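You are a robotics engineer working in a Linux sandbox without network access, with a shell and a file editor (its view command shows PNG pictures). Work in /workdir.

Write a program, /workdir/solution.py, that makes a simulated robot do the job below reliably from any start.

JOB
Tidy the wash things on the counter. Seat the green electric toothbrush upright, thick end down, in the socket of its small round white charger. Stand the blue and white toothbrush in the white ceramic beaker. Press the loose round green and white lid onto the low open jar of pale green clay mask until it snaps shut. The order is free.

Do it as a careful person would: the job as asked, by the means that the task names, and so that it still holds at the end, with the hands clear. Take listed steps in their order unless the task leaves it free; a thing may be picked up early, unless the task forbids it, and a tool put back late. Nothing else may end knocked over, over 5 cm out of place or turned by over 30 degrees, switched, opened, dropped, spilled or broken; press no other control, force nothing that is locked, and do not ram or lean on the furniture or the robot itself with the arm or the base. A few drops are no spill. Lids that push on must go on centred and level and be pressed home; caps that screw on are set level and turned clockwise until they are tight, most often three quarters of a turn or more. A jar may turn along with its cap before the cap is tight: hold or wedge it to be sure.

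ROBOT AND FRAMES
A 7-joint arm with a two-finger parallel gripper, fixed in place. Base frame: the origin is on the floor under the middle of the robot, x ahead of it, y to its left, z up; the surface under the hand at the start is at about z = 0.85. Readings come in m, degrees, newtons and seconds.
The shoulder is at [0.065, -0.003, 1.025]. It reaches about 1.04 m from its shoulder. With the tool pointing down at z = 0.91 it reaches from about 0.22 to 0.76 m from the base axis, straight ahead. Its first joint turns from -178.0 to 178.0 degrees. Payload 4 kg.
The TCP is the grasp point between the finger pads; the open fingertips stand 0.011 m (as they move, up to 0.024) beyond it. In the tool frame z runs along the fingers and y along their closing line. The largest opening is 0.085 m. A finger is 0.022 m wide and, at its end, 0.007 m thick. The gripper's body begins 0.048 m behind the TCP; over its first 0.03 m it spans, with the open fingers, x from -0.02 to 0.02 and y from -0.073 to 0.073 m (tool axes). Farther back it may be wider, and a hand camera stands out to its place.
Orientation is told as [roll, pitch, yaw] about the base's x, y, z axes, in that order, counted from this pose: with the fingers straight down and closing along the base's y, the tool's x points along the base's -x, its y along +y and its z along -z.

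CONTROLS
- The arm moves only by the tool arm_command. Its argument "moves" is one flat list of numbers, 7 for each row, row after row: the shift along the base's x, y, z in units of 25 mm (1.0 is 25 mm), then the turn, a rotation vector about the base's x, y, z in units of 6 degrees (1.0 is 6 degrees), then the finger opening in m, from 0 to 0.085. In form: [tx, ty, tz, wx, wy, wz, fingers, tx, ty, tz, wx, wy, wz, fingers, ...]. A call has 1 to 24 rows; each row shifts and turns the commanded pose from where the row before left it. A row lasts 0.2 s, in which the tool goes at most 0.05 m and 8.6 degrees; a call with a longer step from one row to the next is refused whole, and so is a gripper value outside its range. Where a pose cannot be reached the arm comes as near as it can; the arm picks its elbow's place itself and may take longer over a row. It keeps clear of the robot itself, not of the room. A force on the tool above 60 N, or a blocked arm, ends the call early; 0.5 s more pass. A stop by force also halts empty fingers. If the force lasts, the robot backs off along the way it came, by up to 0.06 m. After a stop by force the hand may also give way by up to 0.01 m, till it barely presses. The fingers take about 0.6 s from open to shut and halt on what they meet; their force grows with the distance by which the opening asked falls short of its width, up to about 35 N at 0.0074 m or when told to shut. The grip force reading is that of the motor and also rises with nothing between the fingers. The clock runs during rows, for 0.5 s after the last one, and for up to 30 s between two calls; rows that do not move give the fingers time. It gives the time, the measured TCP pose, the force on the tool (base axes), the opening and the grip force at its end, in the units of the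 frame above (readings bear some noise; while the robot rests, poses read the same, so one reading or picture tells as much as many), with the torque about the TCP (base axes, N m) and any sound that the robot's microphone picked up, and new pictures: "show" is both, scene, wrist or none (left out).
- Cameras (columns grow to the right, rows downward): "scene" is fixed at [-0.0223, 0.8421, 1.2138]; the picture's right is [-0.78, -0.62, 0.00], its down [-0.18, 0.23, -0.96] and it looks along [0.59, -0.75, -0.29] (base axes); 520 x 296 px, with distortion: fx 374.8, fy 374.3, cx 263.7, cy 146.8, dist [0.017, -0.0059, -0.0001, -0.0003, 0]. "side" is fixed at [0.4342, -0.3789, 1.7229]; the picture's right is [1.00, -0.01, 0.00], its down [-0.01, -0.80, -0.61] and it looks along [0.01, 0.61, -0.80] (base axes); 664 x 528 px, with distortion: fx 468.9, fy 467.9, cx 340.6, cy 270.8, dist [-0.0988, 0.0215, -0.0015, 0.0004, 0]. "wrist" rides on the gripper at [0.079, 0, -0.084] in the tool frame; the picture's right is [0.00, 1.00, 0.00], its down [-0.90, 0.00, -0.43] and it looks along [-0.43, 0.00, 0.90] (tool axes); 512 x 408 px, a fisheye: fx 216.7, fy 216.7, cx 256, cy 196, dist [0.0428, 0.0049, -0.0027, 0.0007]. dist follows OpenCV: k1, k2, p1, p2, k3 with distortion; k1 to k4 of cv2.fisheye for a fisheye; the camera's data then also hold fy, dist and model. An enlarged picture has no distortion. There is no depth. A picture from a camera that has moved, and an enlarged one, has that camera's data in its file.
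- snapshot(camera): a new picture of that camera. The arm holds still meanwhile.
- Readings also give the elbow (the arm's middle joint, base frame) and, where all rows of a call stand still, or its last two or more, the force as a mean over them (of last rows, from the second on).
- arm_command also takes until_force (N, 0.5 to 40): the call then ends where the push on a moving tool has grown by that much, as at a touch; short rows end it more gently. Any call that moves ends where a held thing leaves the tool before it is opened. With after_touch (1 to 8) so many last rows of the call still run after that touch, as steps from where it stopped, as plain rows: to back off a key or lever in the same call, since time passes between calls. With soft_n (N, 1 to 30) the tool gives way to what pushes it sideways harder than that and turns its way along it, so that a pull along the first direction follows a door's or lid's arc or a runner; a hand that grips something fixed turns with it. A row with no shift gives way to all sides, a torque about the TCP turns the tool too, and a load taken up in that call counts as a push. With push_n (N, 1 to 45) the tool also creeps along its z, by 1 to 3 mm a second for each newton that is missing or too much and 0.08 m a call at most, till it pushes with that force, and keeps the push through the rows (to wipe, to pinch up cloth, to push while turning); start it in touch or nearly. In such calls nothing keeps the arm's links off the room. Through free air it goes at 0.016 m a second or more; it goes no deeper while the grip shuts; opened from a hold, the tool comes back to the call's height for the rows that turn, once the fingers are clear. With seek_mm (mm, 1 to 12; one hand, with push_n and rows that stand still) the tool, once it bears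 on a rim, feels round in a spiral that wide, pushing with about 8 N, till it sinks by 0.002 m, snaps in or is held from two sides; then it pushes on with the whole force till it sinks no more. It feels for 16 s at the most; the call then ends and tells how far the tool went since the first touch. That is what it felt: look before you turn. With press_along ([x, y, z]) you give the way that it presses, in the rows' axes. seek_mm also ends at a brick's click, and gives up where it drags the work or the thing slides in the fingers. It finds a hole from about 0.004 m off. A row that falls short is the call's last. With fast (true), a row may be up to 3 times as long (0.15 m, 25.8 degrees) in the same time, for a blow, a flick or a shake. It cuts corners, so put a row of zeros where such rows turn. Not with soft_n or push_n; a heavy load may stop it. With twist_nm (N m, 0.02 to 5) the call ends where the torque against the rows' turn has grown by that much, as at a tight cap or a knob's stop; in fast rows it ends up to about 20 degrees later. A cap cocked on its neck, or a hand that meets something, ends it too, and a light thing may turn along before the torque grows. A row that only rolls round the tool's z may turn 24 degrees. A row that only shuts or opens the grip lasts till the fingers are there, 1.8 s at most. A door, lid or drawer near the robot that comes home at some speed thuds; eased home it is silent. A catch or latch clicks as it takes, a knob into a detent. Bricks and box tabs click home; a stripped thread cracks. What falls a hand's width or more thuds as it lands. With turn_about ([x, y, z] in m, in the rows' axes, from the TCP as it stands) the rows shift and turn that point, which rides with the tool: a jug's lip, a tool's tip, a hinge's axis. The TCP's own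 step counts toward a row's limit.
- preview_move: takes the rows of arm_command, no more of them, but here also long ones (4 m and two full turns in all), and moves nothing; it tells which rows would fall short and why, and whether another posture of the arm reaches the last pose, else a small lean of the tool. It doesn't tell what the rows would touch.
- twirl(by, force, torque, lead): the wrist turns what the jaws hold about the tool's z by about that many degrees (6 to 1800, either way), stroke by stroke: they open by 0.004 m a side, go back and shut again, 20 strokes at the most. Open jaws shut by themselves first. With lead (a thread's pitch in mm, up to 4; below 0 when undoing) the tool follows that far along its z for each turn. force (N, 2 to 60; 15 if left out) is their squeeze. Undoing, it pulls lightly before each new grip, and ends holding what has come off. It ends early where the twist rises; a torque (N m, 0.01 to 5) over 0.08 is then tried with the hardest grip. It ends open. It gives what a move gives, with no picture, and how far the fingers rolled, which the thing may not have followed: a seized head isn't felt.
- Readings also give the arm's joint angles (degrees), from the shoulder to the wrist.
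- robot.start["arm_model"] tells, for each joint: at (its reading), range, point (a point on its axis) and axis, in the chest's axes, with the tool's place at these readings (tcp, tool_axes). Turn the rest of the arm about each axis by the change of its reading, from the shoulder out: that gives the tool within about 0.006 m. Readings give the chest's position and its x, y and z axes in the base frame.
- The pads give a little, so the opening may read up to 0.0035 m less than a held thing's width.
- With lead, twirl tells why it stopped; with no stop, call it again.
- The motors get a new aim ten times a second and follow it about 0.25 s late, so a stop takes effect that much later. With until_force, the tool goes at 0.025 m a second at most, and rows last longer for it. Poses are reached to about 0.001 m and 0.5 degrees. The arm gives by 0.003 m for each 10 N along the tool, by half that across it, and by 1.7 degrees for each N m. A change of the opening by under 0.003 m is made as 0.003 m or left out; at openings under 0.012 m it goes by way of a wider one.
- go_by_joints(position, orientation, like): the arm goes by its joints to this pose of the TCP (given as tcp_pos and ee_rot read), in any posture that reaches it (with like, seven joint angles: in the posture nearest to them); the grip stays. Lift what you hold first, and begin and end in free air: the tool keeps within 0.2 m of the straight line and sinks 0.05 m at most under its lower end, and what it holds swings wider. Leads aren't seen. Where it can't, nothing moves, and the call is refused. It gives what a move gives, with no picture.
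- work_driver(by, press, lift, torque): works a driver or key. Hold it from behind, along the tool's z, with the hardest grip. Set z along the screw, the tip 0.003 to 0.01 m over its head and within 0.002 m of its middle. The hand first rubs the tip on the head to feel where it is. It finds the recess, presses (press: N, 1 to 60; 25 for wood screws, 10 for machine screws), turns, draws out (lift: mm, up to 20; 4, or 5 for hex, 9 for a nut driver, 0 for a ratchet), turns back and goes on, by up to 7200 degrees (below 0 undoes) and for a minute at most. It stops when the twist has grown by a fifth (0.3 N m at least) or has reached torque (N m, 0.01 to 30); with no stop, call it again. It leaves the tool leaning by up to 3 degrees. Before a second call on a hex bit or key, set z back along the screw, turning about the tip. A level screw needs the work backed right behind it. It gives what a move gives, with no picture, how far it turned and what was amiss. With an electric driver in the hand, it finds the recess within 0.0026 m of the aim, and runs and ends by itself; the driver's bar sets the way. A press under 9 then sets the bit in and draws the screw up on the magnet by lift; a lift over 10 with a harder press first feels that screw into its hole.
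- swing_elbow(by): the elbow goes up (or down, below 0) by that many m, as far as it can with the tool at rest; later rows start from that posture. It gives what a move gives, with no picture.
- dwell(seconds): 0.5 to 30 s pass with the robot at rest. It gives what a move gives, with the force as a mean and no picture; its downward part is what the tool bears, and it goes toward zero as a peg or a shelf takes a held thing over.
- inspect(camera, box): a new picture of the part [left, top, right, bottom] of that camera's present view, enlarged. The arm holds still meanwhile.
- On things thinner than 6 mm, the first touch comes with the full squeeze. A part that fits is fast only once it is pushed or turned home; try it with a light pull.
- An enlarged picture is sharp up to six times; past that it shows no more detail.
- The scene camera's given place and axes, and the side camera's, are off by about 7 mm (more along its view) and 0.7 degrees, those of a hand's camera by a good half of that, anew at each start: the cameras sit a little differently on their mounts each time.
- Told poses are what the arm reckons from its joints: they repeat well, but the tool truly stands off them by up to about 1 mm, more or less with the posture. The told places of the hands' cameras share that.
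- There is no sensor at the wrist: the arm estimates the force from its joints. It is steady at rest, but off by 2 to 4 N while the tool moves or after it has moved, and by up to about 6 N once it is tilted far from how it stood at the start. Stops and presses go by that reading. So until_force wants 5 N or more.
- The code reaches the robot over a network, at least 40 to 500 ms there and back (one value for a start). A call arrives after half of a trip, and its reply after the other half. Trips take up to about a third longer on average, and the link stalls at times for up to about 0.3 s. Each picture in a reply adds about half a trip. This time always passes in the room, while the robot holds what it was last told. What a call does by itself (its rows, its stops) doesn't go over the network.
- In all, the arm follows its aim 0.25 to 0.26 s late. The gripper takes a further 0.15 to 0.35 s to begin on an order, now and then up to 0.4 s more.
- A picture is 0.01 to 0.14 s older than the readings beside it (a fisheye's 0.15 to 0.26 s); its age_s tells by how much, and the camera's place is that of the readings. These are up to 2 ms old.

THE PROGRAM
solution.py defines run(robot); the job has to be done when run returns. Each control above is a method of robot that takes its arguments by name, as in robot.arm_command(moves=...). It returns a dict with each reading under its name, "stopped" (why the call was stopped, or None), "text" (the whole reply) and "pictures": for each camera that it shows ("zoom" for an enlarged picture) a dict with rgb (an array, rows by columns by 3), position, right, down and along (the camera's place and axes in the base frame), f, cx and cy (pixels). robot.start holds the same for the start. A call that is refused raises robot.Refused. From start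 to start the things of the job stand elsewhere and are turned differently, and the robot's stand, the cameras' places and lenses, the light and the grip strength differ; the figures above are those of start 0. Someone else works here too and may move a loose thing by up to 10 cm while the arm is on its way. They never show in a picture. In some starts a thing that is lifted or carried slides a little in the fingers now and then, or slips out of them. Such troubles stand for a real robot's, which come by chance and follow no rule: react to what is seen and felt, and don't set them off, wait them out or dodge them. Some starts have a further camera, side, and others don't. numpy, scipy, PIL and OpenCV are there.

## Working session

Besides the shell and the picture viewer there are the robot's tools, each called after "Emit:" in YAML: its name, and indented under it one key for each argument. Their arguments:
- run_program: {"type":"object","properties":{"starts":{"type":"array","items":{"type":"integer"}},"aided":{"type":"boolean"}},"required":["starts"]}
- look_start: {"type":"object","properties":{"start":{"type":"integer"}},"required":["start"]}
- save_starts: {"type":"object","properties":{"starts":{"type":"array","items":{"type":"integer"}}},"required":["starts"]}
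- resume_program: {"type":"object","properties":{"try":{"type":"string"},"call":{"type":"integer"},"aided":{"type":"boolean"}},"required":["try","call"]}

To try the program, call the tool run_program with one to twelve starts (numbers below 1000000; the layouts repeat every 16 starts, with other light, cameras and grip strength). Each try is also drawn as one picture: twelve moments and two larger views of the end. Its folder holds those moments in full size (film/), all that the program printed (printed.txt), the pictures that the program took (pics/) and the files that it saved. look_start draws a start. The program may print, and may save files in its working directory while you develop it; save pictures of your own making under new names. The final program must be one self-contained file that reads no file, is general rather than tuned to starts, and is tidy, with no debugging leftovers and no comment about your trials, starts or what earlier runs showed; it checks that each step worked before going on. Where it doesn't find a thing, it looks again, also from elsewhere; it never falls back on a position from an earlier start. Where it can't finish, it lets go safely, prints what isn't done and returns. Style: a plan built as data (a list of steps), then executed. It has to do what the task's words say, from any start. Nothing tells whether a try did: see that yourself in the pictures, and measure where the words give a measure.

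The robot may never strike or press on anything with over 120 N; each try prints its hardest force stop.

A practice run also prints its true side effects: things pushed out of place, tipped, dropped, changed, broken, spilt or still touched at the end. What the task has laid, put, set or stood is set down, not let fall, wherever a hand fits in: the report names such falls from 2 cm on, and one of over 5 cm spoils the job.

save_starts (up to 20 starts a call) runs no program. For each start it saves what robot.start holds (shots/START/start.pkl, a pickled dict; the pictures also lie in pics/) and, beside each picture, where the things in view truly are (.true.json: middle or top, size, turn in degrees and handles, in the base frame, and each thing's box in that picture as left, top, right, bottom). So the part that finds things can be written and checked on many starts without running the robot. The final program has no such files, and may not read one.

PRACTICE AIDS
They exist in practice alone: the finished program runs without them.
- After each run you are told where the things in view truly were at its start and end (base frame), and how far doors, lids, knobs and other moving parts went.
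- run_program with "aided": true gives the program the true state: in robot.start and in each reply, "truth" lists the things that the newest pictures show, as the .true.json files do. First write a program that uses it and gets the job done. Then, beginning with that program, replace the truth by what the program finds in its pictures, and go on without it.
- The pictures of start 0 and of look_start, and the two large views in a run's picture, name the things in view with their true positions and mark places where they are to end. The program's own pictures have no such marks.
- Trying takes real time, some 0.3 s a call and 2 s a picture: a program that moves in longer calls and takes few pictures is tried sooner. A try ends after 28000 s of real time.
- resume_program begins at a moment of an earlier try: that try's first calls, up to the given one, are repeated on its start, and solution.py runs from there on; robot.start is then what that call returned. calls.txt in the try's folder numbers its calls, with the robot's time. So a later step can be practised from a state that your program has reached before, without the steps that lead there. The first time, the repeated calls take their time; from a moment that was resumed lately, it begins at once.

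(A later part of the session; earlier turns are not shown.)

View /workdir/dev/v/a.png

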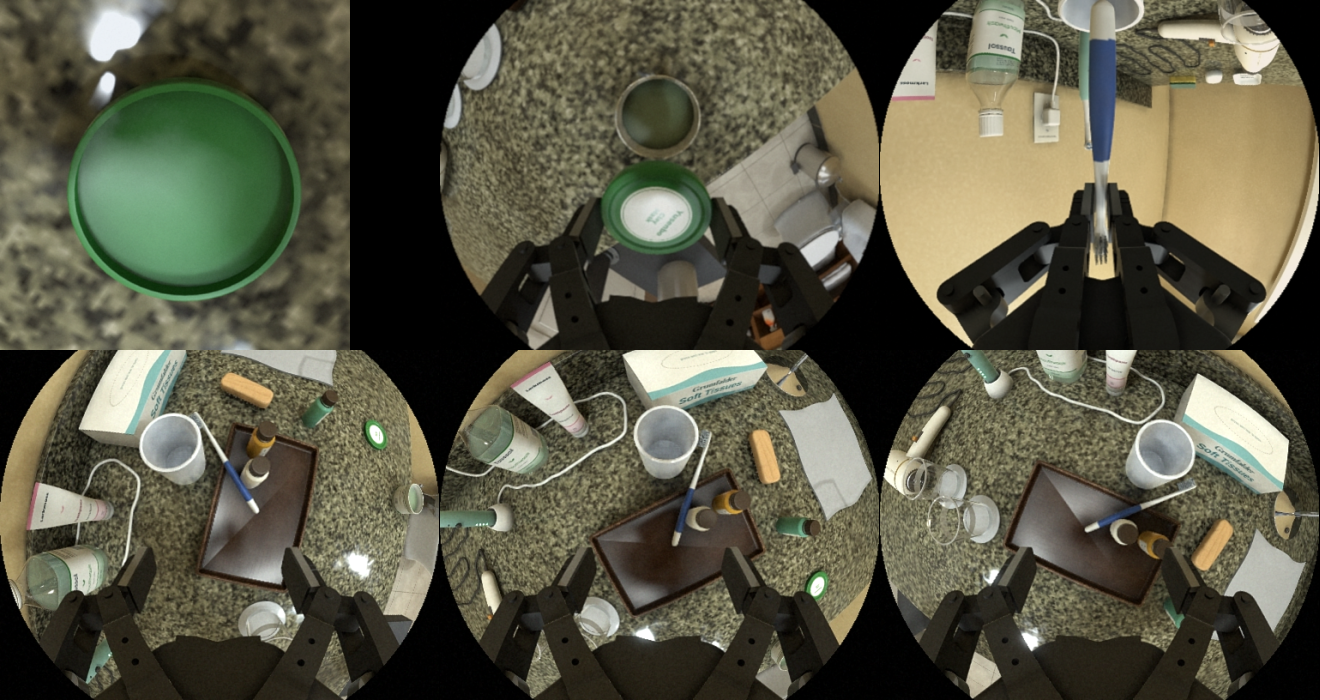

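```bash
cd /workdir/dev; ls; wc -l src/*; cat src/a_head.py src/b_arm.py
```

```text
build.sh
data.py
mont.py
rl.py
sol.py
src
src_v1
st.sh
t1.py
t2.py
t3.py
t4.py
t5.py
t6.py
t7.py
tr.sh
truth.py
v
wrap.py
x1.py
x2.py
x3.py
xlib.py
  157 src/a_head.py
  159 src/b_arm.py
  135 src/c_view.py
   47 src/d_calib.py
  393 src/e_things.py
  238 src/f_job.py
  314 src/g_steps.py
 1443 total
"""Tidy the wash things: electric toothbrush into its charger, toothbrush into the beaker, lid onto the jar.

The hand camera surveys the counter, is calibrated on the stone's grain and finds the six things by their
shape and colour. PLAN, at the end of the file, lists the steps; each looks before it acts and checks its result.
Lengths are in metres and angles in degrees; places are in the base frame unless said otherwise.
"""
import itertools
from dataclasses import dataclass

import cv2
import numpy as np
from scipy import ndimage
from scipy.optimize import least_squares
from scipy.spatial.transform import Rotation

UP = np.array([0.0, 0.0, 1.0])
SIX_WAYS = np.r_[np.eye(3), -np.eye(3)]
TOOL_DOWN = np.diag([-1.0, 1.0, -1.0])
COUNTER_Z = 0.85


class Setback(Exception):
    """A step did not work; its chore is begun again from a fresh look."""


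class Impasse(Setback):
    """Beginning again would not help."""


# ---------------------------------------------------------------------------------------------- geometry

def unit(v):
    return v / np.linalg.norm(v, axis=-1, keepdims=True)


def heading(angle):
    """The level unit vector at this angle from the base's x."""
    return np.array([np.cos(np.radians(angle)), np.sin(np.radians(angle)), 0.0])


def bearing(v):
    return np.degrees(np.arctan2(v[1], v[0]))


def wrap(angle):
    return (angle + 180.0) % 360.0 - 180.0


def angle_between(a, b):
    return np.degrees(np.arctan2(np.linalg.norm(np.cross(a, b)), np.dot(a, b)))


def turn(vector):
    """The matrix of a rotation vector."""
    return Rotation.from_rotvec(vector, degrees=True).as_matrix()


def turn_vector(matrix):
    return Rotation.from_matrix(matrix).as_rotvec(degrees=True)


def turn_onto(a, b):
    """The rotation vector of the shortest turn that takes direction a to direction b."""
    axis = np.cross(a, b)
    return axis / max(np.linalg.norm(axis), 1e-9) * angle_between(a, b)


def tool_axes(yaw, lean):
    """The tool's axes at this yaw, its fingers leaning from straight down toward the camera's side."""
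    return turn(UP * yaw) @ TOOL_DOWN @ turn([0.0, lean, 0.0])


def apart(a, b):
    """The level distance between two places."""
    return float(np.hypot(a[0] - b[0], a[1] - b[1]))


def at_height(place, z):
    return np.array([place[0], place[1], z])


def across_axis(axis):
    """Two unit vectors square to the axis and to each other."""
    return np.linalg.svd(axis[None])[2][1:]


def circle(centre, axis, radius, count):
    angles = np.linspace(0, 2 * np.pi, count, endpoint=False)
    return centre + radius * np.column_stack([np.cos(angles), np.sin(angles)]) @ across_axis(axis)


class Grid:
    """A level raster round a place; its rows run along the base's x and its columns along y."""

    def __init__(self, centre, half, step):
        self.step = step
        count = np.round(np.broadcast_to(half, 2) / step).astype(int)
        self.origin = np.asarray(centre[:2]) - count * step
        self.shape = tuple(2 * count + 1)
        self.xy = self.origin + step * np.indices(self.shape).transpose(1, 2, 0)

    def points(self, z):
        return np.dstack([self.xy, np.full(self.shape, z)])

    def cell(self, points):
        return (np.asarray(points)[..., :2] - self.origin) / self.step

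    def ring(self, inner, outer):
        """A kernel that averages over a ring."""
        reach = int(outer / self.step) + 1
        radius = self.step * np.hypot(*np.mgrid[-reach:reach + 1, -reach:reach + 1])
        kernel = np.clip(0.5 + np.minimum(radius - inner, outer - radius) / self.step, 0, 1)
        return (kernel / kernel.sum()).astype(np.float32)


# ---------------------------------------------------------------------------------------------- the hand

WIDE = 0.085
FINGER_HALF_WIDTH = 0.011


def fingertip(opening):
    """How far the fingertips stand beyond the TCP; they swing forward as they shut."""
    return 0.024 - 0.93 * (0.057 - np.sqrt(0.057 ** 2 - max(opening / 2 - 0.005, 0) ** 2))


def fingertip_depth(opening, lean):
    """How far the lowest corner of a leaning finger lies under the TCP."""
    lean = np.radians(abs(lean))
    return fingertip(opening) * np.cos(lean) + FINGER_HALF_WIDTH * np.sin(lean)


def gripper_boxes(opening):
    """The gripper as boxes (x, y and z range) in the tool frame, each mirrored in y."""
    pad, tip = opening / 2, fingertip(opening)
    return [((-0.011, 0.011), (pad, pad + 0.008), (tip - 0.012, tip)),
            ((-0.011, 0.011), (pad, pad + 0.014), (tip - 0.040, tip - 0.012)),
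            ((-0.018, 0.018), (min(pad, 0.025), pad + 0.032), (tip - 0.070, tip - 0.040)),
            ((-0.020, 0.020), (0, 0.064 + 0.2 * pad), (-0.098, -0.057))]


WRIST_BOXES = [((-0.036, 0.036), (0, 0.036), (-0.160, -0.098)),     # coupling
               ((-0.042, 0.042), (0, 0.042), (-0.300, -0.160)),     # last link
               ((-0.056, -0.030), (0, 0.016), (-0.117, -0.078)),    # connector
               ((0.062, 0.101), (0, 0.015), (-0.113, -0.078)),      # hand camera
               ((0.036, 0.081), (0, 0.047), (-0.161, -0.138))]      # the arm's own sensor head


def box_points(boxes, spacing):
    parts = []
    for box in boxes:
        ticks = [np.linspace(low, high, int(np.ceil((high - low) / spacing)) + 1) for low, high in box]
        points = np.stack(np.meshgrid(*ticks), -1).reshape(-1, 3)
        parts += [points, points * [1, -1, 1]]
    return np.concatenate(parts)


# ----------------------------------------------------------------------------------------------- the arm

TOUCH = 10      # newtons; well over what the force reading does by itself in a move


class Arm:
    """Moves the tool along smooth paths and keeps the latest readings."""

    def __init__(self, robot):
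        self.robot = robot
        self.opening = WIDE
        self.unfolded = False
        self.sounds = []
        self.read(robot.start)
        model = robot.start["arm_model"]
        joints = np.array(model["point"])
        self.shoulder = at_height(joints[0], joints[1][2]) + robot.start["chest position"]
        self.upper_arm = np.linalg.norm(joints[3] - joints[1])
        self.forearm = np.linalg.norm(joints[5] - joints[3])
        self.hand = np.linalg.norm(model["tcp"] - joints[5])

    def read(self, reply):
        self.place = np.array(reply["tcp_pos"])
        self.axes = Rotation.from_euler("xyz", reply["ee_rot"], degrees=True).as_matrix() @ TOOL_DOWN
        self.width = reply["grip_width"]
        self.elbow = np.array(reply["elbow"])
        self.roll = reply["joint angles"][6]
        self.sounds += [line for line in reply["text"].splitlines() if line.startswith("heard")]
        return reply["stopped"]

    def reach(self, place, along):
        """With the elbow up: the distance from shoulder to wrist, and the forearm's direction."""
        span = place - self.hand * along - self.shoulder
        stretch = np.linalg.norm(span)
        cosine = (self.forearm ** 2 + stretch ** 2 - self.upper_arm ** 2) / (2 * self.forearm * stretch)
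        dip = np.degrees(np.arccos(np.clip(cosine, -1, 1)))
        return stretch, turn(unit(np.cross(UP, span)) * dip) @ unit(span)

    def posture(self, place, axes):
        """With the elbow up: the arm's stretch, the wrist's bend and the last joint's roll."""
        along = axes[:, 2]
        stretch, forearm = self.reach(place, along)
        roll = np.degrees(np.arctan2(forearm @ axes[:, 1], forearm @ axes[:, 0]))
        return stretch, angle_between(forearm, along), roll

    def can_reach(self, place, axes):
        stretch, bend, _ = self.posture(place, axes)
        wrist = place - self.hand * axes[:, 2]
        return (0.28 < stretch < self.upper_arm + self.forearm - 0.004 and 18 < bend < 110
                and apart(wrist, self.shoulder) > 0.2)

    def send(self, rows, **options):
        moves = [float(value) for row in rows for value in (*row, self.opening)]
        stopped = self.read(self.robot.arm_command(moves=moves, **options))
        if stopped and "left the tool" in stopped:
            raise Setback("it slipped out of the fingers")
        return stopped

    def rest(self, rows=1, **options):
        return self.send(np.zeros((rows, 6)), **options)

    def grip(self, opening):
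        self.opening = opening
        self.rest(2)

    def rows_to(self, poses):
        poses = [(self.place, self.axes), *poses]
        return np.array([[*(b[0] - a[0]) / 0.025, *turn_vector(b[1] @ a[1].T) / 6.0]
                         for a, b in zip(poses, poses[1:])])

    def follow(self, path, speed=0.2, exact=True):
        """Follow path(0..1) -> (place, axes), easing in and out of each call."""
        shares = np.linspace(0, 1, 61)
        rows = self.rows_to([path(share) for share in shares[1:]])
        effort = np.maximum(np.linalg.norm(rows[:, :3], axis=1) * 0.025 / (0.2 * speed),
                            np.linalg.norm(rows[:, 3:], axis=1) * 6.0 / 7.5)
        effort = np.r_[0, np.cumsum(effort + 1e-6)]
        calls = int(np.ceil(effort[-1] / 20))
        for call in range(calls):
            count = int(np.ceil(effort[-1] / calls)) + 2
            pace = np.minimum(np.minimum(np.arange(1, count + 1), np.arange(count, 0, -1)), 3)
            marks = np.interp((call + np.cumsum(pace) / pace.sum()) * effort[-1] / calls, effort, shares)
            stopped = self.send([*self.rows_to([path(mark) for mark in marks]), np.zeros(6)])
            if stopped:
                raise Setback(f"a move was cut short ({stopped})")
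        place, axes = path(1.0)
        astray = np.linalg.norm(place - self.place) > 0.006 or np.linalg.norm(turn_vector(axes @ self.axes.T)) > 3
        if exact and astray:
            raise Setback("the arm did not get where it was sent")

    def line(self, place, axes=None, speed=0.15, exact=True):
        start, start_axes = self.place, self.axes
        spin = np.zeros(3) if axes is None else turn_vector(axes @ start_axes.T)
        self.follow(lambda s: (start + s * (place - start), turn(s * spin) @ start_axes), speed, exact)

    def arc(self, place, axes, arch=0.0):
        """A path round the base that arches up and inward, and rolls the wrist the way that misses its end stop."""
        start, end, start_along = self.place - self.shoulder, place - self.shoulder, self.axes[:, 2]
        first = self.roll + wrap(self.posture(self.place, self.axes)[2] - self.roll)
        last = self.posture(place, axes)[2]
        if abs(first + wrap(last - first)) < 185 or abs(wrap(last - first)) < 10:
            last = first + wrap(last - first)
        sweep, tilt = wrap(bearing(end) - bearing(start)), turn_onto(start_along, axes[:, 2])

        def path(s):
            bulge = 4 * s * (1 - s) * arch
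            radius = (1 - s) * np.hypot(*start[:2]) + s * np.hypot(*end[:2])
            radius -= bulge * ramp(radius, 0.5, 0.7)
            here = self.shoulder + radius * heading(bearing(start) + s * sweep)
            here[2] += (1 - s) * start[2] + s * end[2] + bulge
            along = turn(s * tilt) @ start_along
            forearm = self.reach(here, along)[1]
            across = turn(-along * (first + s * (last - first))) @ unit(forearm - (forearm @ along) * along)
            return here, np.column_stack([across, np.cross(along, across), along])

        return path

    def would_pass(self, poses):
        """Ask the robot whether it gets through these poses, clear of itself."""
        moves = [float(value) for row in self.rows_to(poses) for value in (*row, self.opening)]
        try:
            return "would fall short" not in self.robot.preview_move(moves=moves)["text"]
        except self.robot.Refused:
            return False

    def feel(self, shift, step=0.003):
        """Creep by this shift; tell whether something stopped the tool on the way."""
        count = int(np.clip(np.ceil(np.linalg.norm(shift) / step), 1, 24))
        return bool(self.send([[*shift / count / 0.025, 0, 0, 0]] * count, until_force=TOUCH))

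    def push(self, force):
        self.rest(8, push_n=force)

    def ease_off(self):
        """After a push the arm's aim lies deep in the work; take it back till the tool lifts."""
        pressed = self.place
        for _ in range(4):
            if np.linalg.norm(self.place - pressed) < 0.008:
                self.send([[*-0.25 * self.axes[:, 2], 0, 0, 0]] * 4 + [np.zeros(6)])

    def lift_elbow(self):
        """Over many moves the elbow wanders sideways, and the joints toward their ends."""
        along = self.axes[:, 2]
        highest = self.place - self.hand * along - self.forearm * self.reach(self.place, along)[1]
        if np.linalg.norm(highest - self.elbow) > 0.09:
            self.read(self.robot.swing_elbow(by=float(np.clip(highest[2] - self.elbow[2], 0.02, 0.3))))

    def unfold(self, place, axes):
        """Take up the plain elbow-up posture at this pose."""
        self.unfolded = True
        like = [bearing(place - self.shoulder), 20, 0, 80, 0, 70, self.posture(place, axes)[2]]
        angles = Rotation.from_matrix(axes @ TOOL_DOWN).as_euler("xyz", degrees=True)
        try:
            self.read(self.robot.go_by_joints(position=place.tolist(), orientation=angles.tolist(),
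                                              like=[float(angle) for angle in like]))
        except self.robot.Refused:
            self.follow(self.arc(place, axes))
```

```bash
cd /workdir/dev; cat src/c_view.py src/d_calib.py
```

```text
# ---------------------------------------------------------------------------------------------- pictures

STONE_COLOUR = np.array([100.0, 97.0, 74.0])

# Colours of a balanced picture, by log(red / green), log(blue / green) and the green level.
COLOURS = {
    "green": lambda r, b, g: ramp(r, -0.22, -0.32) * ramp(b, -0.22, -0.32),
    "greenish": lambda r, b, g: ramp(r, -0.07, -0.13),
    "mint": lambda r, b, g: ramp(r, -0.07, -0.13) * ramp(b - r, -0.16, -0.08) * ramp(b, 0.10, 0.02),
    "blue": lambda r, b, g: ramp(b, 0.06, 0.16) * ramp(b - r, 0.20, 0.34),
    "clay": lambda r, b, g: ramp(r, -0.04, -0.08) * ramp(r, -0.22, -0.16) * ramp(b - r, 0.04, -0.01),
    "white": lambda r, b, g: ramp(b, -0.20, -0.13) * ramp(abs(r), 0.12, 0.08) * ramp(g, 60, 90),
    "brown": lambda r, b, g: ramp(r, 0.06, 0.11) * ramp(g, 90, 70) * ramp(b, -0.7, -0.5),
    "stone": lambda r, b, g: ramp(abs(r - 0.03), 0.09, 0.06) * ramp(b, -0.12, -0.17) * ramp(g, 190, 160),
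}


def blur(image, sigma):
    return cv2.GaussianBlur(np.asarray(image, np.float32), (0, 0), sigma)


def ramp(values, low, high):
    return np.clip((values - low) / (high - low), 0, 1).astype(np.float32)


def peak(score):
    """The row and column of a map's highest point, to a fraction of a cell."""
    top = np.array(np.unravel_index(score.argmax(), score.shape))
    patch = np.pad(score, 1, mode="reflect")[top[0]:top[0] + 3, top[1]:top[1] + 3]
    return top + [0.5 * (c - a) / max(2 * b - a - c, 1e-9) for a, b, c in (patch[:, 1], patch[1])]


def grain(rgb):
    """How speckled the picture is round each pixel; lone edges do not count."""
    light = np.log(blur(rgb.mean(axis=2), 0.7) + 25.0)
    speckle = np.clip(np.abs(light - blur(light, 2.0)) * 1000, 0, 255).astype(np.uint8)
    return cv2.medianBlur(speckle, 15) / 1000.0


class View:
    """One picture with its camera's geometry."""

    def __init__(self, picture):
        self.rgb = picture["rgb"].astype(np.float32)
        self.told_place = np.array(picture["position"], float)
        told_axes = np.column_stack([picture["right"], picture["down"], picture["along"]])
        self.told_axes = Rotation.from_matrix(told_axes).as_matrix()
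        self.place, self.axes = self.told_place, self.told_axes
        self.focal = np.array([picture["f"], picture.get("fy", picture["f"])])
        self.middle = np.array([picture["cx"], picture["cy"]]) - 0.5
        self.fisheye = picture.get("model") == "fisheye"
        terms = np.array(picture.get("dist", [0, 0]), float)
        self.warp = np.r_[1.0, terms if self.fisheye else terms[:2]][::-1]
        self.clear = np.ones(self.rgb.shape[:2], np.float32)
        self.speckle, self.colours = None, {}
        if self.fisheye:
            rows, columns = np.indices(self.clear.shape)
            self.clear[np.hypot(columns - self.middle[0], rows - self.middle[1]) > 0.49 * self.rgb.shape[1]] = 0

    def remount(self, mount):
        """Correct the told pose by a shift and a rotation vector in the camera's own axes."""
        self.place = self.told_place + self.told_axes @ mount[:3]
        self.axes = self.told_axes @ turn(mount[3:])

    def pixels(self, points):
        local = (points - self.place) @ self.axes
        off = np.hypot(local[..., 0], local[..., 1]) + 1e-12
        angle = np.arctan2(off, local[..., 2])
        plain = angle if self.fisheye else np.tan(np.minimum(angle, 1.4))
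        scale = plain * np.polyval(self.warp, np.minimum(plain, 1.6) ** 2) / off
        return self.middle + self.focal * local[..., :2] * scale[..., None]

    def rays(self, pixels):
        flat = (pixels - self.middle) / self.focal
        plain = bent = np.linalg.norm(flat, axis=-1, keepdims=True) + 1e-12
        for _ in range(6):
            plain = bent / np.polyval(self.warp, plain ** 2)
        angle = plain if self.fisheye else np.arctan(plain)
        return np.concatenate([flat / bent * np.sin(angle), np.cos(angle)], axis=-1) @ self.axes.T

    def on_level(self, pixels, z):
        rays = self.rays(pixels)
        return self.place + rays * (z - self.place[2]) / rays[..., 2:]

    def sample(self, image, points):
        """The image's values where a two-dimensional array of points appears in it."""
        return cv2.remap(image, self.pixels(points).astype(np.float32), None, cv2.INTER_LINEAR)

    def hide_gripper(self, place, axes, opening, margin):
        """Mark what lies behind the gripper, grown by this margin, as out of sight."""
        for box, side in itertools.product(gripper_boxes(opening), (1, -1)):
            corners = np.array(list(itertools.product(*np.add(box, [-margin, margin])))) * [1, side, 1]
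            points = np.linspace(corners[:, None], corners[None], 5).reshape(-1, 3)
            pixels = np.clip(self.pixels(place + points @ axes.T), -5000, 5000).astype(np.int32)
            cv2.fillConvexPoly(self.clear, cv2.convexHull(pixels), 0)

    def balance(self, wide=None):
        """Take out brightness and colour cast: by the speckled stone, or to match a wider view from here."""
        if wide is None:
            speckle = grain(self.rgb)
            self.speckle = speckle / np.percentile(speckle[self.clear > 0], 90) * self.clear
            self.rgb *= STONE_COLOUR / np.median(blur(self.rgb, 3.0)[self.speckle > 0.6], axis=0)
        else:
            pixels = np.indices(self.clear.shape).transpose(1, 2, 0)[::4, ::4, ::-1]
            points = self.place + self.rays(pixels)
            shared = wide.sample(wide.clear, points) > 0.99
            if shared.any():
                self.rgb *= wide.sample(wide.rgb, points)[shared].mean(axis=0) / self.rgb[::4, ::4][shared].mean(axis=0)

    def colour(self, name):
        """How well each pixel fits the named colour, from 0 to 1."""
        if name not in self.colours:
            red, green, blue = blur(self.rgb, 1.5 if name == "stone" else 0.8).transpose(2, 0, 1) + 8.0
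            self.colours[name] = COLOURS[name](np.log(red / green), np.log(blue / green), green)
        return self.colours[name]


def find_counter(views, z):
    """The direction from the base to the counter and the distance of its front edge."""
    grid = Grid([0, 0], 0.75, 0.01)
    points = grid.points(z)
    votes = np.zeros(grid.shape)
    for view in views:
        speckle = grain(view.rgb)
        stone = speckle > 0.45 * np.percentile(speckle[view.clear > 0], 90)
        votes += view.sample(np.where(stone, 1, -0.6).astype(np.float32) * view.clear, points)
    votes[np.linalg.norm(grid.xy, axis=2) > 0.75] = 0
    edges = np.arange(0.15, 0.8, 0.01)
    options = []
    for angle in range(-180, 180, 2):
        beyond = np.cumsum(np.histogram(points @ heading(angle), edges, weights=votes)[0][::-1])[::-1]
        options.append((beyond.max(), angle, edges[beyond.argmax()]))
    return max(options)[1:]


def match_grain(views, grid, z, patch=12, slack=10):
    """Pairs of pixels (first view, second view, pixels, pixels) that show the same speck of the counter."""
    points = grid.points(z)
    flats, usable = [], []
    for view in views:
        flat = np.log(view.sample(view.rgb.mean(axis=2), points) + 25.0)
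        flats.append(blur(flat, 0.8) - blur(flat, 4.0))
        good = (view.sample(view.speckle, points) > 0.45) & (unit(view.place - points)[..., 2] > 0.6)
        usable.append(cv2.erode(good.astype(np.uint8), np.ones((2 * patch + 3,) * 2, np.uint8)))
    wide = patch + slack
    spots = np.stack(np.mgrid[wide:grid.shape[0] - wide:patch, wide:grid.shape[1] - wide:patch], -1).reshape(-1, 2)
    matches = []
    for first, second in itertools.combinations(range(len(views)), 2):
        pairs = []
        for row, column in spots[(usable[first] & usable[second])[tuple(spots.T)] > 0]:
            score = cv2.matchTemplate(flats[second][row - wide:row + wide + 1, column - wide:column + wide + 1],
                                      flats[first][row - patch:row + patch + 1, column - patch:column + patch + 1],
                                      cv2.TM_CCOEFF_NORMED)
            if score.max() > 0.7:
                pairs.append([(row, column), (row, column) + peak(score) - slack])
        if len(pairs) >= 8:
            places = np.dstack([grid.origin + grid.step * np.array(pairs), np.full((len(pairs), 2), z)])
            matches.append((first, second, views[first].pixels(places[:, 0]), views[second].pixels(places[:, 1])))
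    return matches


def calibrate(views, grid):
    """The hand camera's offset on its mount and the counter's height, from the stone's grain in several views."""
    doubt = np.array([0.004] * 3 + [0.4] * 3 + [0.002])
    guess = np.zeros(7)

    def misfit(values):
        for view in views:
            view.remount((values * doubt)[:6])
        z = COUNTER_Z + values[6] * doubt[6]
        gaps = [views[a].on_level(in_a, z) - views[b].on_level(in_b, z) for a, b, in_a, in_b in matches]
        gaps = np.concatenate([np.zeros((1, 3)), *gaps])[:, :2].ravel()
        return np.r_[np.tanh(gaps / 0.002) * 30 / np.sqrt(len(gaps)) if settled else gaps / 0.004, values]

    for settled in (False, True):
        matches = match_grain(views, grid, COUNTER_Z + guess[6] * doubt[6])
        guess = least_squares(misfit, guess, loss="soft_l1", diff_step=1e-4).x
        left = misfit(guess)
        note("calib", sum(len(m[2]) for m in matches), guess * doubt * [1e3, 1e3, 1e3, 1, 1, 1, 1e3], "rms mm", np.linalg.norm(left[:-7]) / 30 * 2)  # DEV
    return (guess * doubt)[:6], COUNTER_Z + guess[6] * doubt[6]
```

```bash
cd /workdir/dev; cat src/e_things.py
```

```text
# -------------------------------------------------------------------------------------------- the things

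@dataclass
class Pose:
    """A brush's foot and the way to its head, or the middle of a round thing's top and its upward axis."""
    place: np.ndarray
    axis: np.ndarray
    fit: float = 0.0    # how well it matches the pictures

    def at(self, length):
        return self.place + np.multiply.outer(length, self.axis)

    def gap(self, other):
        """How far two poses lie apart, over a hand's length of their axes."""
        return np.linalg.norm(self.at([0, 0.15]) - other.at([0, 0.15]), axis=1).max()

    def into(self, place, axes):
        """The same pose, told in the frame of a tool that stands so."""
        return Pose((self.place - place) @ axes, self.axis @ axes)

    def out_of(self, place, axes):
        return Pose(place + axes @ self.place, axes @ self.axis)


def correlate(image, kernel):
    return cv2.filter2D(np.asarray(image, np.float32), -1, np.asarray(kernel, np.float32),
                        borderType=cv2.BORDER_CONSTANT)


def pooled(views, grid, z, measure):
    """The mean of measure(view) over the views, weighted by how well each sees the grid's cells at this height."""
    points = grid.points(z)
    total, weights = 0.0, 0.01
    for view in views:
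        steepness = unit(view.place - points)[..., 2]
        weight = blur(view.sample(view.clear, points), 0.008 / grid.step) ** 4 * ramp(steepness, 0.3, 0.9)
        total, weights = total + weight * measure(view), weights + weight
    return total / weights


def patch_under(view, mask, seeds):
    """The connected patch of the mask on which most of the seed points lie."""
    patches = ndimage.label(mask)[0]
    under = ndimage.map_coordinates(patches, view.pixels(seeds).T[::-1], order=0)
    return patches == (np.bincount(under[under > 0]).argmax() if under.any() else -1)


def outline(view, mask, seeds, contrast):
    """The rays along the edge of the patch of the mask that lies on the seed points."""
    patch = patch_under(view, ndimage.binary_opening(ndimage.binary_fill_holes(mask), iterations=2), seeds)
    edge = np.argwhere(patch & ~ndimage.binary_erosion(patch) & ndimage.binary_erosion(view.clear > 0, iterations=4))
    outward = -unit(np.stack(np.gradient(blur(patch, 3.0)), -1)[tuple(edge.T)] + 1e-9)
    steps = np.linspace(-4, 4, 33)
    across = edge[:, None] + steps[:, None] * outward[:, None]
    levels = ndimage.map_coordinates(blur(contrast, 1.0), across.transpose(2, 0, 1), order=3)
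    steepest = steps[np.gradient(levels, axis=1).argmin(axis=1)]
    return view.rays((edge + steepest[:, None] * outward)[:, ::-1])


def fit_pose(thing, views, guess, bounds):
    """The thing's pose near the guess that fits its outlines and the residuals of bounds(pose), or None."""
    outlines = []
    for view in views:
        rays = thing.outline(view, guess)
        rays = rays[np.abs(thing.misfit(guess, view.place, rays)) < 0.025]
        outlines.append((view.place, rays[::len(rays) * len(views) // 250 + 1]))
    count = sum(len(rays) for _, rays in outlines)
    if count < 60:
        return None
    sideways = across_axis(guess.axis)
    fine = max(0.0005, 0.7 * np.linalg.norm(guess.place - views[0].place) / views[0].focal[0])

    def pose_of(values):
        axis = unit(guess.axis + values[3:5] * 0.02 @ sideways)
        return Pose(guess.at(thing.middle) + values[:3] * 0.001 - thing.middle * axis, axis)

    def gaps(values):
        return np.concatenate([thing.misfit(pose_of(values), *seen) for seen in outlines]) - values[5] * thing.fringe

    def residuals(values, tolerance):
        off = gaps(values) / tolerance
        return np.r_[np.sign(off) * np.sqrt(np.log1p(off ** 2) * 60 / count), bounds(pose_of(values)), values[5]]

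    values = np.zeros(6)
    for tolerance in (0.003, fine):
        values = least_squares(residuals, values, args=(tolerance,), max_nfev=40, xtol=1e-4, ftol=1e-4).x
    left, pose = np.abs(gaps(values)), pose_of(values)
    pose.fit = np.exp(-(left / (2 * fine)) ** 2).sum() / max(np.sum(left < 0.008), 0.6 * count)
    note("fit", values, "quality", round(pose.fit, 2), "of", count)  # DEV
    return pose if pose.fit > 0.55 and abs(values[5]) < 3 else None


def best_fit(poses):
    return max(filter(None, poses), key=lambda pose: pose.fit, default=None)


def showing(views, colour, points):
    """The share of the points that show this colour, where they are in sight."""
    clear = np.array([view.sample(view.clear, points[None]) for view in views])
    return (clear * [view.sample(view.colour(colour), points[None]) for view in views]).sum() / (clear.sum() + 1)


@dataclass(frozen=True)
class Brush:
    """A toothbrush, known by its coloured part; lengths count from its foot."""
    name: str
    colour: str         # that tells it from other things
    tint: str           # that it keeps in any light
    profile: tuple      # (length, radius) along the coloured part
    length: float
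    height: float       # of its axis, when it lies on the counter
    fringe: float       # how unsure its radius is, from whichever side it is seen
    play = 0.003        # how far its axis may stray between the pads

    @property
    def middle(self):
        return (self.profile[0][0] + self.profile[-1][0]) / 2

    def spine(self, pose):
        return pose.at(np.linspace(self.profile[0][0], self.profile[-1][0], 15))

    def either_way(self, centre, axis):
        return [Pose(centre - self.middle * way, way) for way in (axis, -axis)]

    def find(self, views, grid, counter):
        """The score and pose of the best match for the brush lying flat on the counter."""
        z = counter + self.height
        coloured, white = (pooled(views, grid, z, lambda view: view.sample(view.colour(name), grid.points(z)))
                           for name in (self.colour, "white"))
        lengths, radii = np.transpose(self.profile)
        middle = self.middle
        offsets = Grid([0, 0], self.length - middle, grid.step).points(0)
        best = (0.0, None)
        for angle in range(0, 360, 6):
            along, across = offsets @ heading(angle) + middle, np.abs(offsets @ heading(angle + 90))
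            outside = np.maximum(across - np.interp(along, lengths, radii), np.abs(along - middle) + lengths[0] - middle)
            body, flank = outside < 0, (outside > 0.003) & (outside < 0.012)
            neck = (along > lengths[-1]) & (along < self.length - 0.02) & (across < 0.003)
            score = (correlate(coloured, body / body.sum() - 1.5 * flank / flank.sum())
                     * (0.6 + 0.4 * correlate(white, neck / neck.sum())))
            if score.max() > best[0]:
                centre = at_height(grid.origin + peak(score) * grid.step, z)
                best = (score.max(), Pose(centre - middle * heading(angle), heading(angle)))
        return best

    def search(self, views, spot, counter):
        """The brush's pose however it lies or leans, from where its colour meets in the views."""
        grid = Grid(spot, 0.28, 0.004)
        space = np.stack([grid.points(z) for z in counter + np.arange(0.002, 0.17, grid.step)])
        points = space.reshape(-1, *space.shape[2:])
        seen = np.array([view.sample(view.clear, points) for view in views])
        hits = (seen * [view.sample(view.colour(self.colour), points) for view in views]).sum(axis=0)
        clumps = ndimage.label(((hits > 1.7) & (hits > 0.7 * seen.sum(axis=0))).reshape(space.shape[:3]))[0]
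        sizes = np.bincount(clumps.ravel())[1:]
        poses = []
        for clump in np.argsort(-sizes)[:min(5, np.sum(sizes > 20))]:
            cloud = space[clumps == clump + 1]
            for guess in self.either_way(cloud.mean(axis=0), np.linalg.eigh(np.cov(cloud.T))[1][:, -1]):
                pose = fit_pose(self, views, guess, lambda pose: np.minimum(
                    pose.at([0, self.length])[:, 2] - counter - 0.003, 0) / 0.001)
                if pose and showing(views, self.tint, self.spine(pose)) > 0.35:
                    neck = pose.at(np.linspace(self.profile[-1][0] + 0.03, self.length - 0.02, 15))
                    note("candidate", pose, "spine", showing(views, self.tint, self.spine(pose)), "neck", showing(views, "white", neck))  # DEV
                    pose.fit += 0.3 * showing(views, "white", neck)
                    poses.append(pose)
        pose = best_fit(poses)
        if pose and np.abs(self.spine(pose)[:, 2] - counter - self.height).max() < 0.004:
            return Pose(at_height(pose.place, counter + self.height), heading(bearing(pose.axis)))
        return pose

    def extent(self, pose):
        return (self.spine(pose)[:, None] + 0.025 * SIX_WAYS).reshape(-1, 3)

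    def outline(self, view, guess):
        red, green, blue = view.rgb.transpose(2, 0, 1)
        seeds = (self.spine(guess)[:, None] + 0.006 * SIX_WAYS).reshape(-1, 3)
        return outline(view, view.colour(self.tint) > 0.5, seeds, np.maximum(green, blue) - red)

    def misfit(self, pose, origin, rays):
        """By how much each ray misses the coloured part; below zero where it cuts it."""
        corners = np.array([(self.profile[0][0], 0), *self.profile, (self.profile[-1][0], 0)])
        normals = unit(np.diff(corners, axis=0))[:, ::-1] * [-1, 1]
        offset = origin - pose.place
        slant, ahead, start = (rays @ pose.axis)[:, None], (rays @ offset)[:, None], offset @ pose.axis
        nearest = (slant * start - ahead) / np.maximum(1 - slant ** 2, 1e-3)
        for span in (0.04, 0.005, 0.0006):
            ranges = nearest + np.linspace(-span, span, 17)
            along = start + ranges * slant
            radial = np.sqrt(np.abs(offset @ offset + 2 * ranges * ahead + ranges ** 2 - along ** 2))
            gaps = (np.dstack([along, radial]) @ normals.T - (corners[1:] * normals).sum(axis=1)).max(axis=2)
            nearest = np.take_along_axis(ranges, gaps.argmin(axis=1)[:, None], axis=1)
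        return gaps.min(axis=1)

    def measure(self, view, last):
        """The exact pose of the brush, which lies as high as it did."""
        def bounds(pose):
            return np.r_[pose.at(self.middle)[2] - last.at(self.middle)[2],
                         0.1 * (pose.axis[2] * np.sign(pose.axis @ last.axis) - last.axis[2])] / 0.0001

        return best_fit(fit_pose(self, [view], guess, bounds) for guess in self.either_way(last.at(self.middle), last.axis))

    def body(self, pose):
        lengths = np.linspace(0, self.length, 24)
        radii = np.interp(lengths, *np.transpose(self.profile))
        return np.concatenate([circle(pose.at(length), pose.axis, radius, 8) for length, radius in zip(lengths, radii)])

    def discs(self, pose):
        """The room that it takes up: the middles of the tops of upright columns, and their radius."""
        return pose.at(np.linspace(0.01, self.length - 0.01, 12)) + UP * 0.012, 0.012


@dataclass(frozen=True)
class Cup:
    """An upright round thing that is open at the top, known by its bright rim."""
    name: str
    colour: str         # as seen in its mouth
    inner: float
    outer: float
    height: float
    girth: float        # its largest radius

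    def rim(self, view, grid, z):
        """For each cell, how well the picture's edges follow a rim that is centred there."""
        light = blur(np.log(view.sample(view.rgb[..., 2].copy(), grid.points(z)) + 20.0), 0.8)
        slopes = np.gradient(light)
        size = np.sqrt(slopes[0] ** 2 + slopes[1] ** 2 + 0.03 ** 2)
        middle, half = (self.inner + self.outer) / 2, max((self.outer - self.inner) / 2, 1.2 * grid.step)
        score = 0.0
        for radius, sign in ((middle - half, 0.6), (middle + half, -0.4)):
            ring = grid.ring(radius - grid.step / 2, radius + grid.step / 2)
            outward = (np.indices(ring.shape) - len(ring) // 2) * grid.step / radius
            score = score + sign * sum(correlate(slope / size, ring * way) for slope, way in zip(slopes, outward))
        return score

    def find(self, views, grid, counter):
        z = counter + self.height

        def likeness(view):
            mouth = view.colour(self.colour)
            body = view.sample(np.maximum(mouth, view.colour("white")), grid.points(counter + self.height / 2))
            filled = correlate(body, grid.ring(-1, 0.85 * self.girth))
            alone = 1 - correlate(body, grid.ring(self.girth + 0.006, self.girth + 0.016))
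            inside = correlate(view.sample(mouth, grid.points(z)), grid.ring(-1, self.inner))
            return (ramp(self.rim(view, grid, z), 0, 0.7) * ramp(filled, 0.3, 0.9) * ramp(alone, 0.1, 0.4)
                    * ramp(inside, 0.05, 0.4))

        score = pooled(views, grid, z, likeness)
        return score.max(), Pose(at_height(grid.origin + peak(score) * grid.step, z), UP)

    def search(self, views, spot, counter):
        score, pose = self.find(views, Grid(spot, 0.28, 0.002), counter)
        return pose if score > LIKENESS[self] else None

    def extent(self, pose):
        return circle(pose.place, pose.axis, self.girth + 0.012, 12)

    def measure(self, view, guess):
        grid = Grid(guess.place, self.outer + 0.010, 0.0004)
        score = self.rim(view, grid, guess.place[2]) * (np.linalg.norm(grid.xy - guess.place[:2], axis=2) < 0.008)
        note("rim", self.name, score.max().round(2))  # DEV
        if score.max() < 0.4:
            return None
        return Pose(at_height(grid.origin + peak(score) * grid.step, guess.place[2]), UP)

    def discs(self, pose):
        return pose.place[None], self.girth


@dataclass(frozen=True)
class Lid:
    """A flat green lid with a round white label; upside down it is a plain green dish."""
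    name: str
    radius: float
    label: float
    height: float
    fringe, play = 0.00002, 0.010

    @property
    def middle(self):
        return -self.height / 2

    def find(self, views, grid, counter):
        z = counter + self.height
        green = pooled(views, grid, z, lambda view: view.sample(view.colour("green"), grid.points(z)))
        score = (correlate(green, grid.ring(self.label + 0.002, self.radius - 0.001))
                 - correlate(green, grid.ring(self.radius + 0.004, self.radius + 0.012))
                 - 0.15 * correlate(green, grid.ring(-1, self.label)))
        return score.max(), Pose(at_height(grid.origin + peak(score) * grid.step, z), UP)

    def search(self, views, spot, counter):
        """The lid's pose either way up, on the counter or on something."""
        finds = [self.find(views, Grid(spot, 0.28, 0.002), counter + rise) for rise in (0, 0.016, 0.033, 0.05)]
        centre = max(finds, key=lambda found: found[0])[1].at(self.middle)
        pose = best_fit(fit_pose(self, views, Pose(centre - self.middle * way, way), lambda pose: pose.axis[:2] / 0.3)
                        for way in ([UP] if showing(views, "greenish", circle(centre, UP, 0.012, 20)) < 0.6 else [-UP]))
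        if pose and self.body(pose)[:, 2].max() < counter + self.height + 0.004:
            way = UP * np.sign(pose.axis[2])
            return Pose(at_height(pose.at(self.middle), counter - self.middle) - self.middle * way, way)
        return pose

    def extent(self, pose):
        return circle(pose.at(self.middle), pose.axis, self.radius + 0.015, 12)

    def outline(self, view, guess):
        """The label's edge, or from underneath the whole lid's."""
        green = patch_under(view, view.colour("green") > 0.3, circle(guess.place, guess.axis, 0.8 * self.radius, 24))
        whole = np.zeros(green.shape, np.uint8)
        if green.any():
            cv2.fillConvexPoly(whole, cv2.convexHull(cv2.findNonZero(green.astype(np.uint8))), 1)
        seeds = circle(guess.place, guess.axis, self.label / 2, 12)
        if (view.place - guess.place) @ guess.axis < 0:
            return outline(view, whole, seeds, view.rgb[..., 1] - view.rgb[..., 0])
        label = ndimage.binary_closing(whole * (view.colour("greenish") < 0.5), iterations=2)
        return outline(view, label, seeds, view.rgb[..., 0])

    def misfit(self, pose, origin, rays):
        """By how much each ray misses that edge."""
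        def off_axis(centre):
            return np.linalg.norm(origin - centre + rays * ((centre - origin) @ pose.axis / (rays @ pose.axis))[:, None], axis=1)

        if (origin - pose.place) @ pose.axis < 0:
            return np.min([off_axis(centre) for centre in pose.at([0, self.middle, -self.height])], axis=0) - self.radius
        return off_axis(pose.place) - self.label

    def measure(self, view, last):
        """The exact pose of the lid, which lies as high and as level as it did."""
        return fit_pose(self, [view], last,
                        lambda pose: np.r_[(pose.place[2] - last.place[2]) / 0.0001, (pose.axis - last.axis) / 0.002])

    def body(self, pose):
        return np.concatenate([circle(pose.at(-depth), pose.axis, radius, 24)
                               for depth in (0, self.height) for radius in (self.radius / 2, self.radius)])

    def discs(self, pose):
        return at_height(pose.place, self.body(pose)[:, 2].max())[None], self.radius


ELECTRIC = Brush("electric toothbrush", "mint", "greenish", length=0.228, height=0.014, fringe=0.0005,
                 profile=((0.0, 0.0125), (0.003, 0.0143), (0.090, 0.0140), (0.146, 0.0116), (0.1527, 0.0078)))
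MANUAL = Brush("blue and white toothbrush", "blue", "blue", length=0.190, height=0.005, fringe=0.0012,
               profile=((0.024, 0.0072), (0.045, 0.0075), (0.065, 0.0073), (0.094, 0.0052)))
CHARGER = Cup("charger", "white", inner=0.0175, outer=0.0197, height=0.040, girth=0.029)
BEAKER = Cup("beaker", "white", inner=0.034, outer=0.038, height=0.105, girth=0.038)
JAR = Cup("jar", "clay", inner=0.0307, outer=0.032, height=0.049, girth=0.032)
LID = Lid("lid", radius=0.036, label=0.022, height=0.0095)
LIKENESS = {ELECTRIC: 0.6, MANUAL: 0.5, CHARGER: 0.5, BEAKER: 0.5, JAR: 0.35, LID: 0.5}     # least scores of find


class Clutter:
    """What else stands on the counter: low where it is dark brown (a tray), otherwise as tall as a glass."""
    LOW, TALL = 0.024, 0.100

    def __init__(self, views, grid, counter, on_counter, poses):
        def covered(height, hides, least):
            points = grid.points(counter + height)
            share = pooled(views, grid, counter + height, lambda view: view.sample(hides(view), points))
            return ndimage.binary_opening((blur(share, 1.0) > 0.6) & others, grid.ring(-1, least / 2) > 0)

        def not_stone(view):
            return 1 - view.colour("stone") * ramp(view.speckle, 0.15, 0.3)

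        others = on_counter.copy()
        for thing, pose in poses.items():
            tops, radius = thing.discs(pose)
            for top in tops:
                others &= np.linalg.norm(grid.xy - top[:2], axis=2) > radius + 0.008
        # Glass is all but invisible, so whatever has a broad pale foot counts as tall.
        tall = (covered(0.045, lambda view: not_stone(view) * (1 - view.colour("brown")), 0.012)
                | covered(0.0, lambda view: view.colour("white"), 0.04))
        low = covered(0.01, not_stone, 0.02)
        self.grid, self.counter = grid, counter
        self.distances = [(ndimage.distance_transform_edt(~taken) - ndimage.distance_transform_edt(taken)) * grid.step
                          for taken in (low, tall)]

    def room(self, points, poses, wary):
        """The least distance from the points to the low clutter, the tall, and each given thing; below zero inside.

        Wary, it reckons with tall things on the low ones.
        """
        def least(beside, over):
            outside = np.hypot(np.maximum(beside, 0), np.maximum(over, 0))
            return (outside + np.minimum(np.maximum(beside, over), 0)).min()

        cells, heights = self.grid.cell(points).T, points[:, 2] - self.counter
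        rooms = [least(ndimage.map_coordinates(distance, cells, order=1, mode="nearest"), heights - height)
                 for distance, height in zip(self.distances, (self.TALL if wary else self.LOW, self.TALL))]
        for thing, pose in poses.items():
            tops, radius = thing.discs(pose)
            offsets = points - tops[:, None]
            rooms.append(least(np.hypot(offsets[..., 0], offsets[..., 1]) - radius, offsets[..., 2]))
        return np.array(rooms)
```

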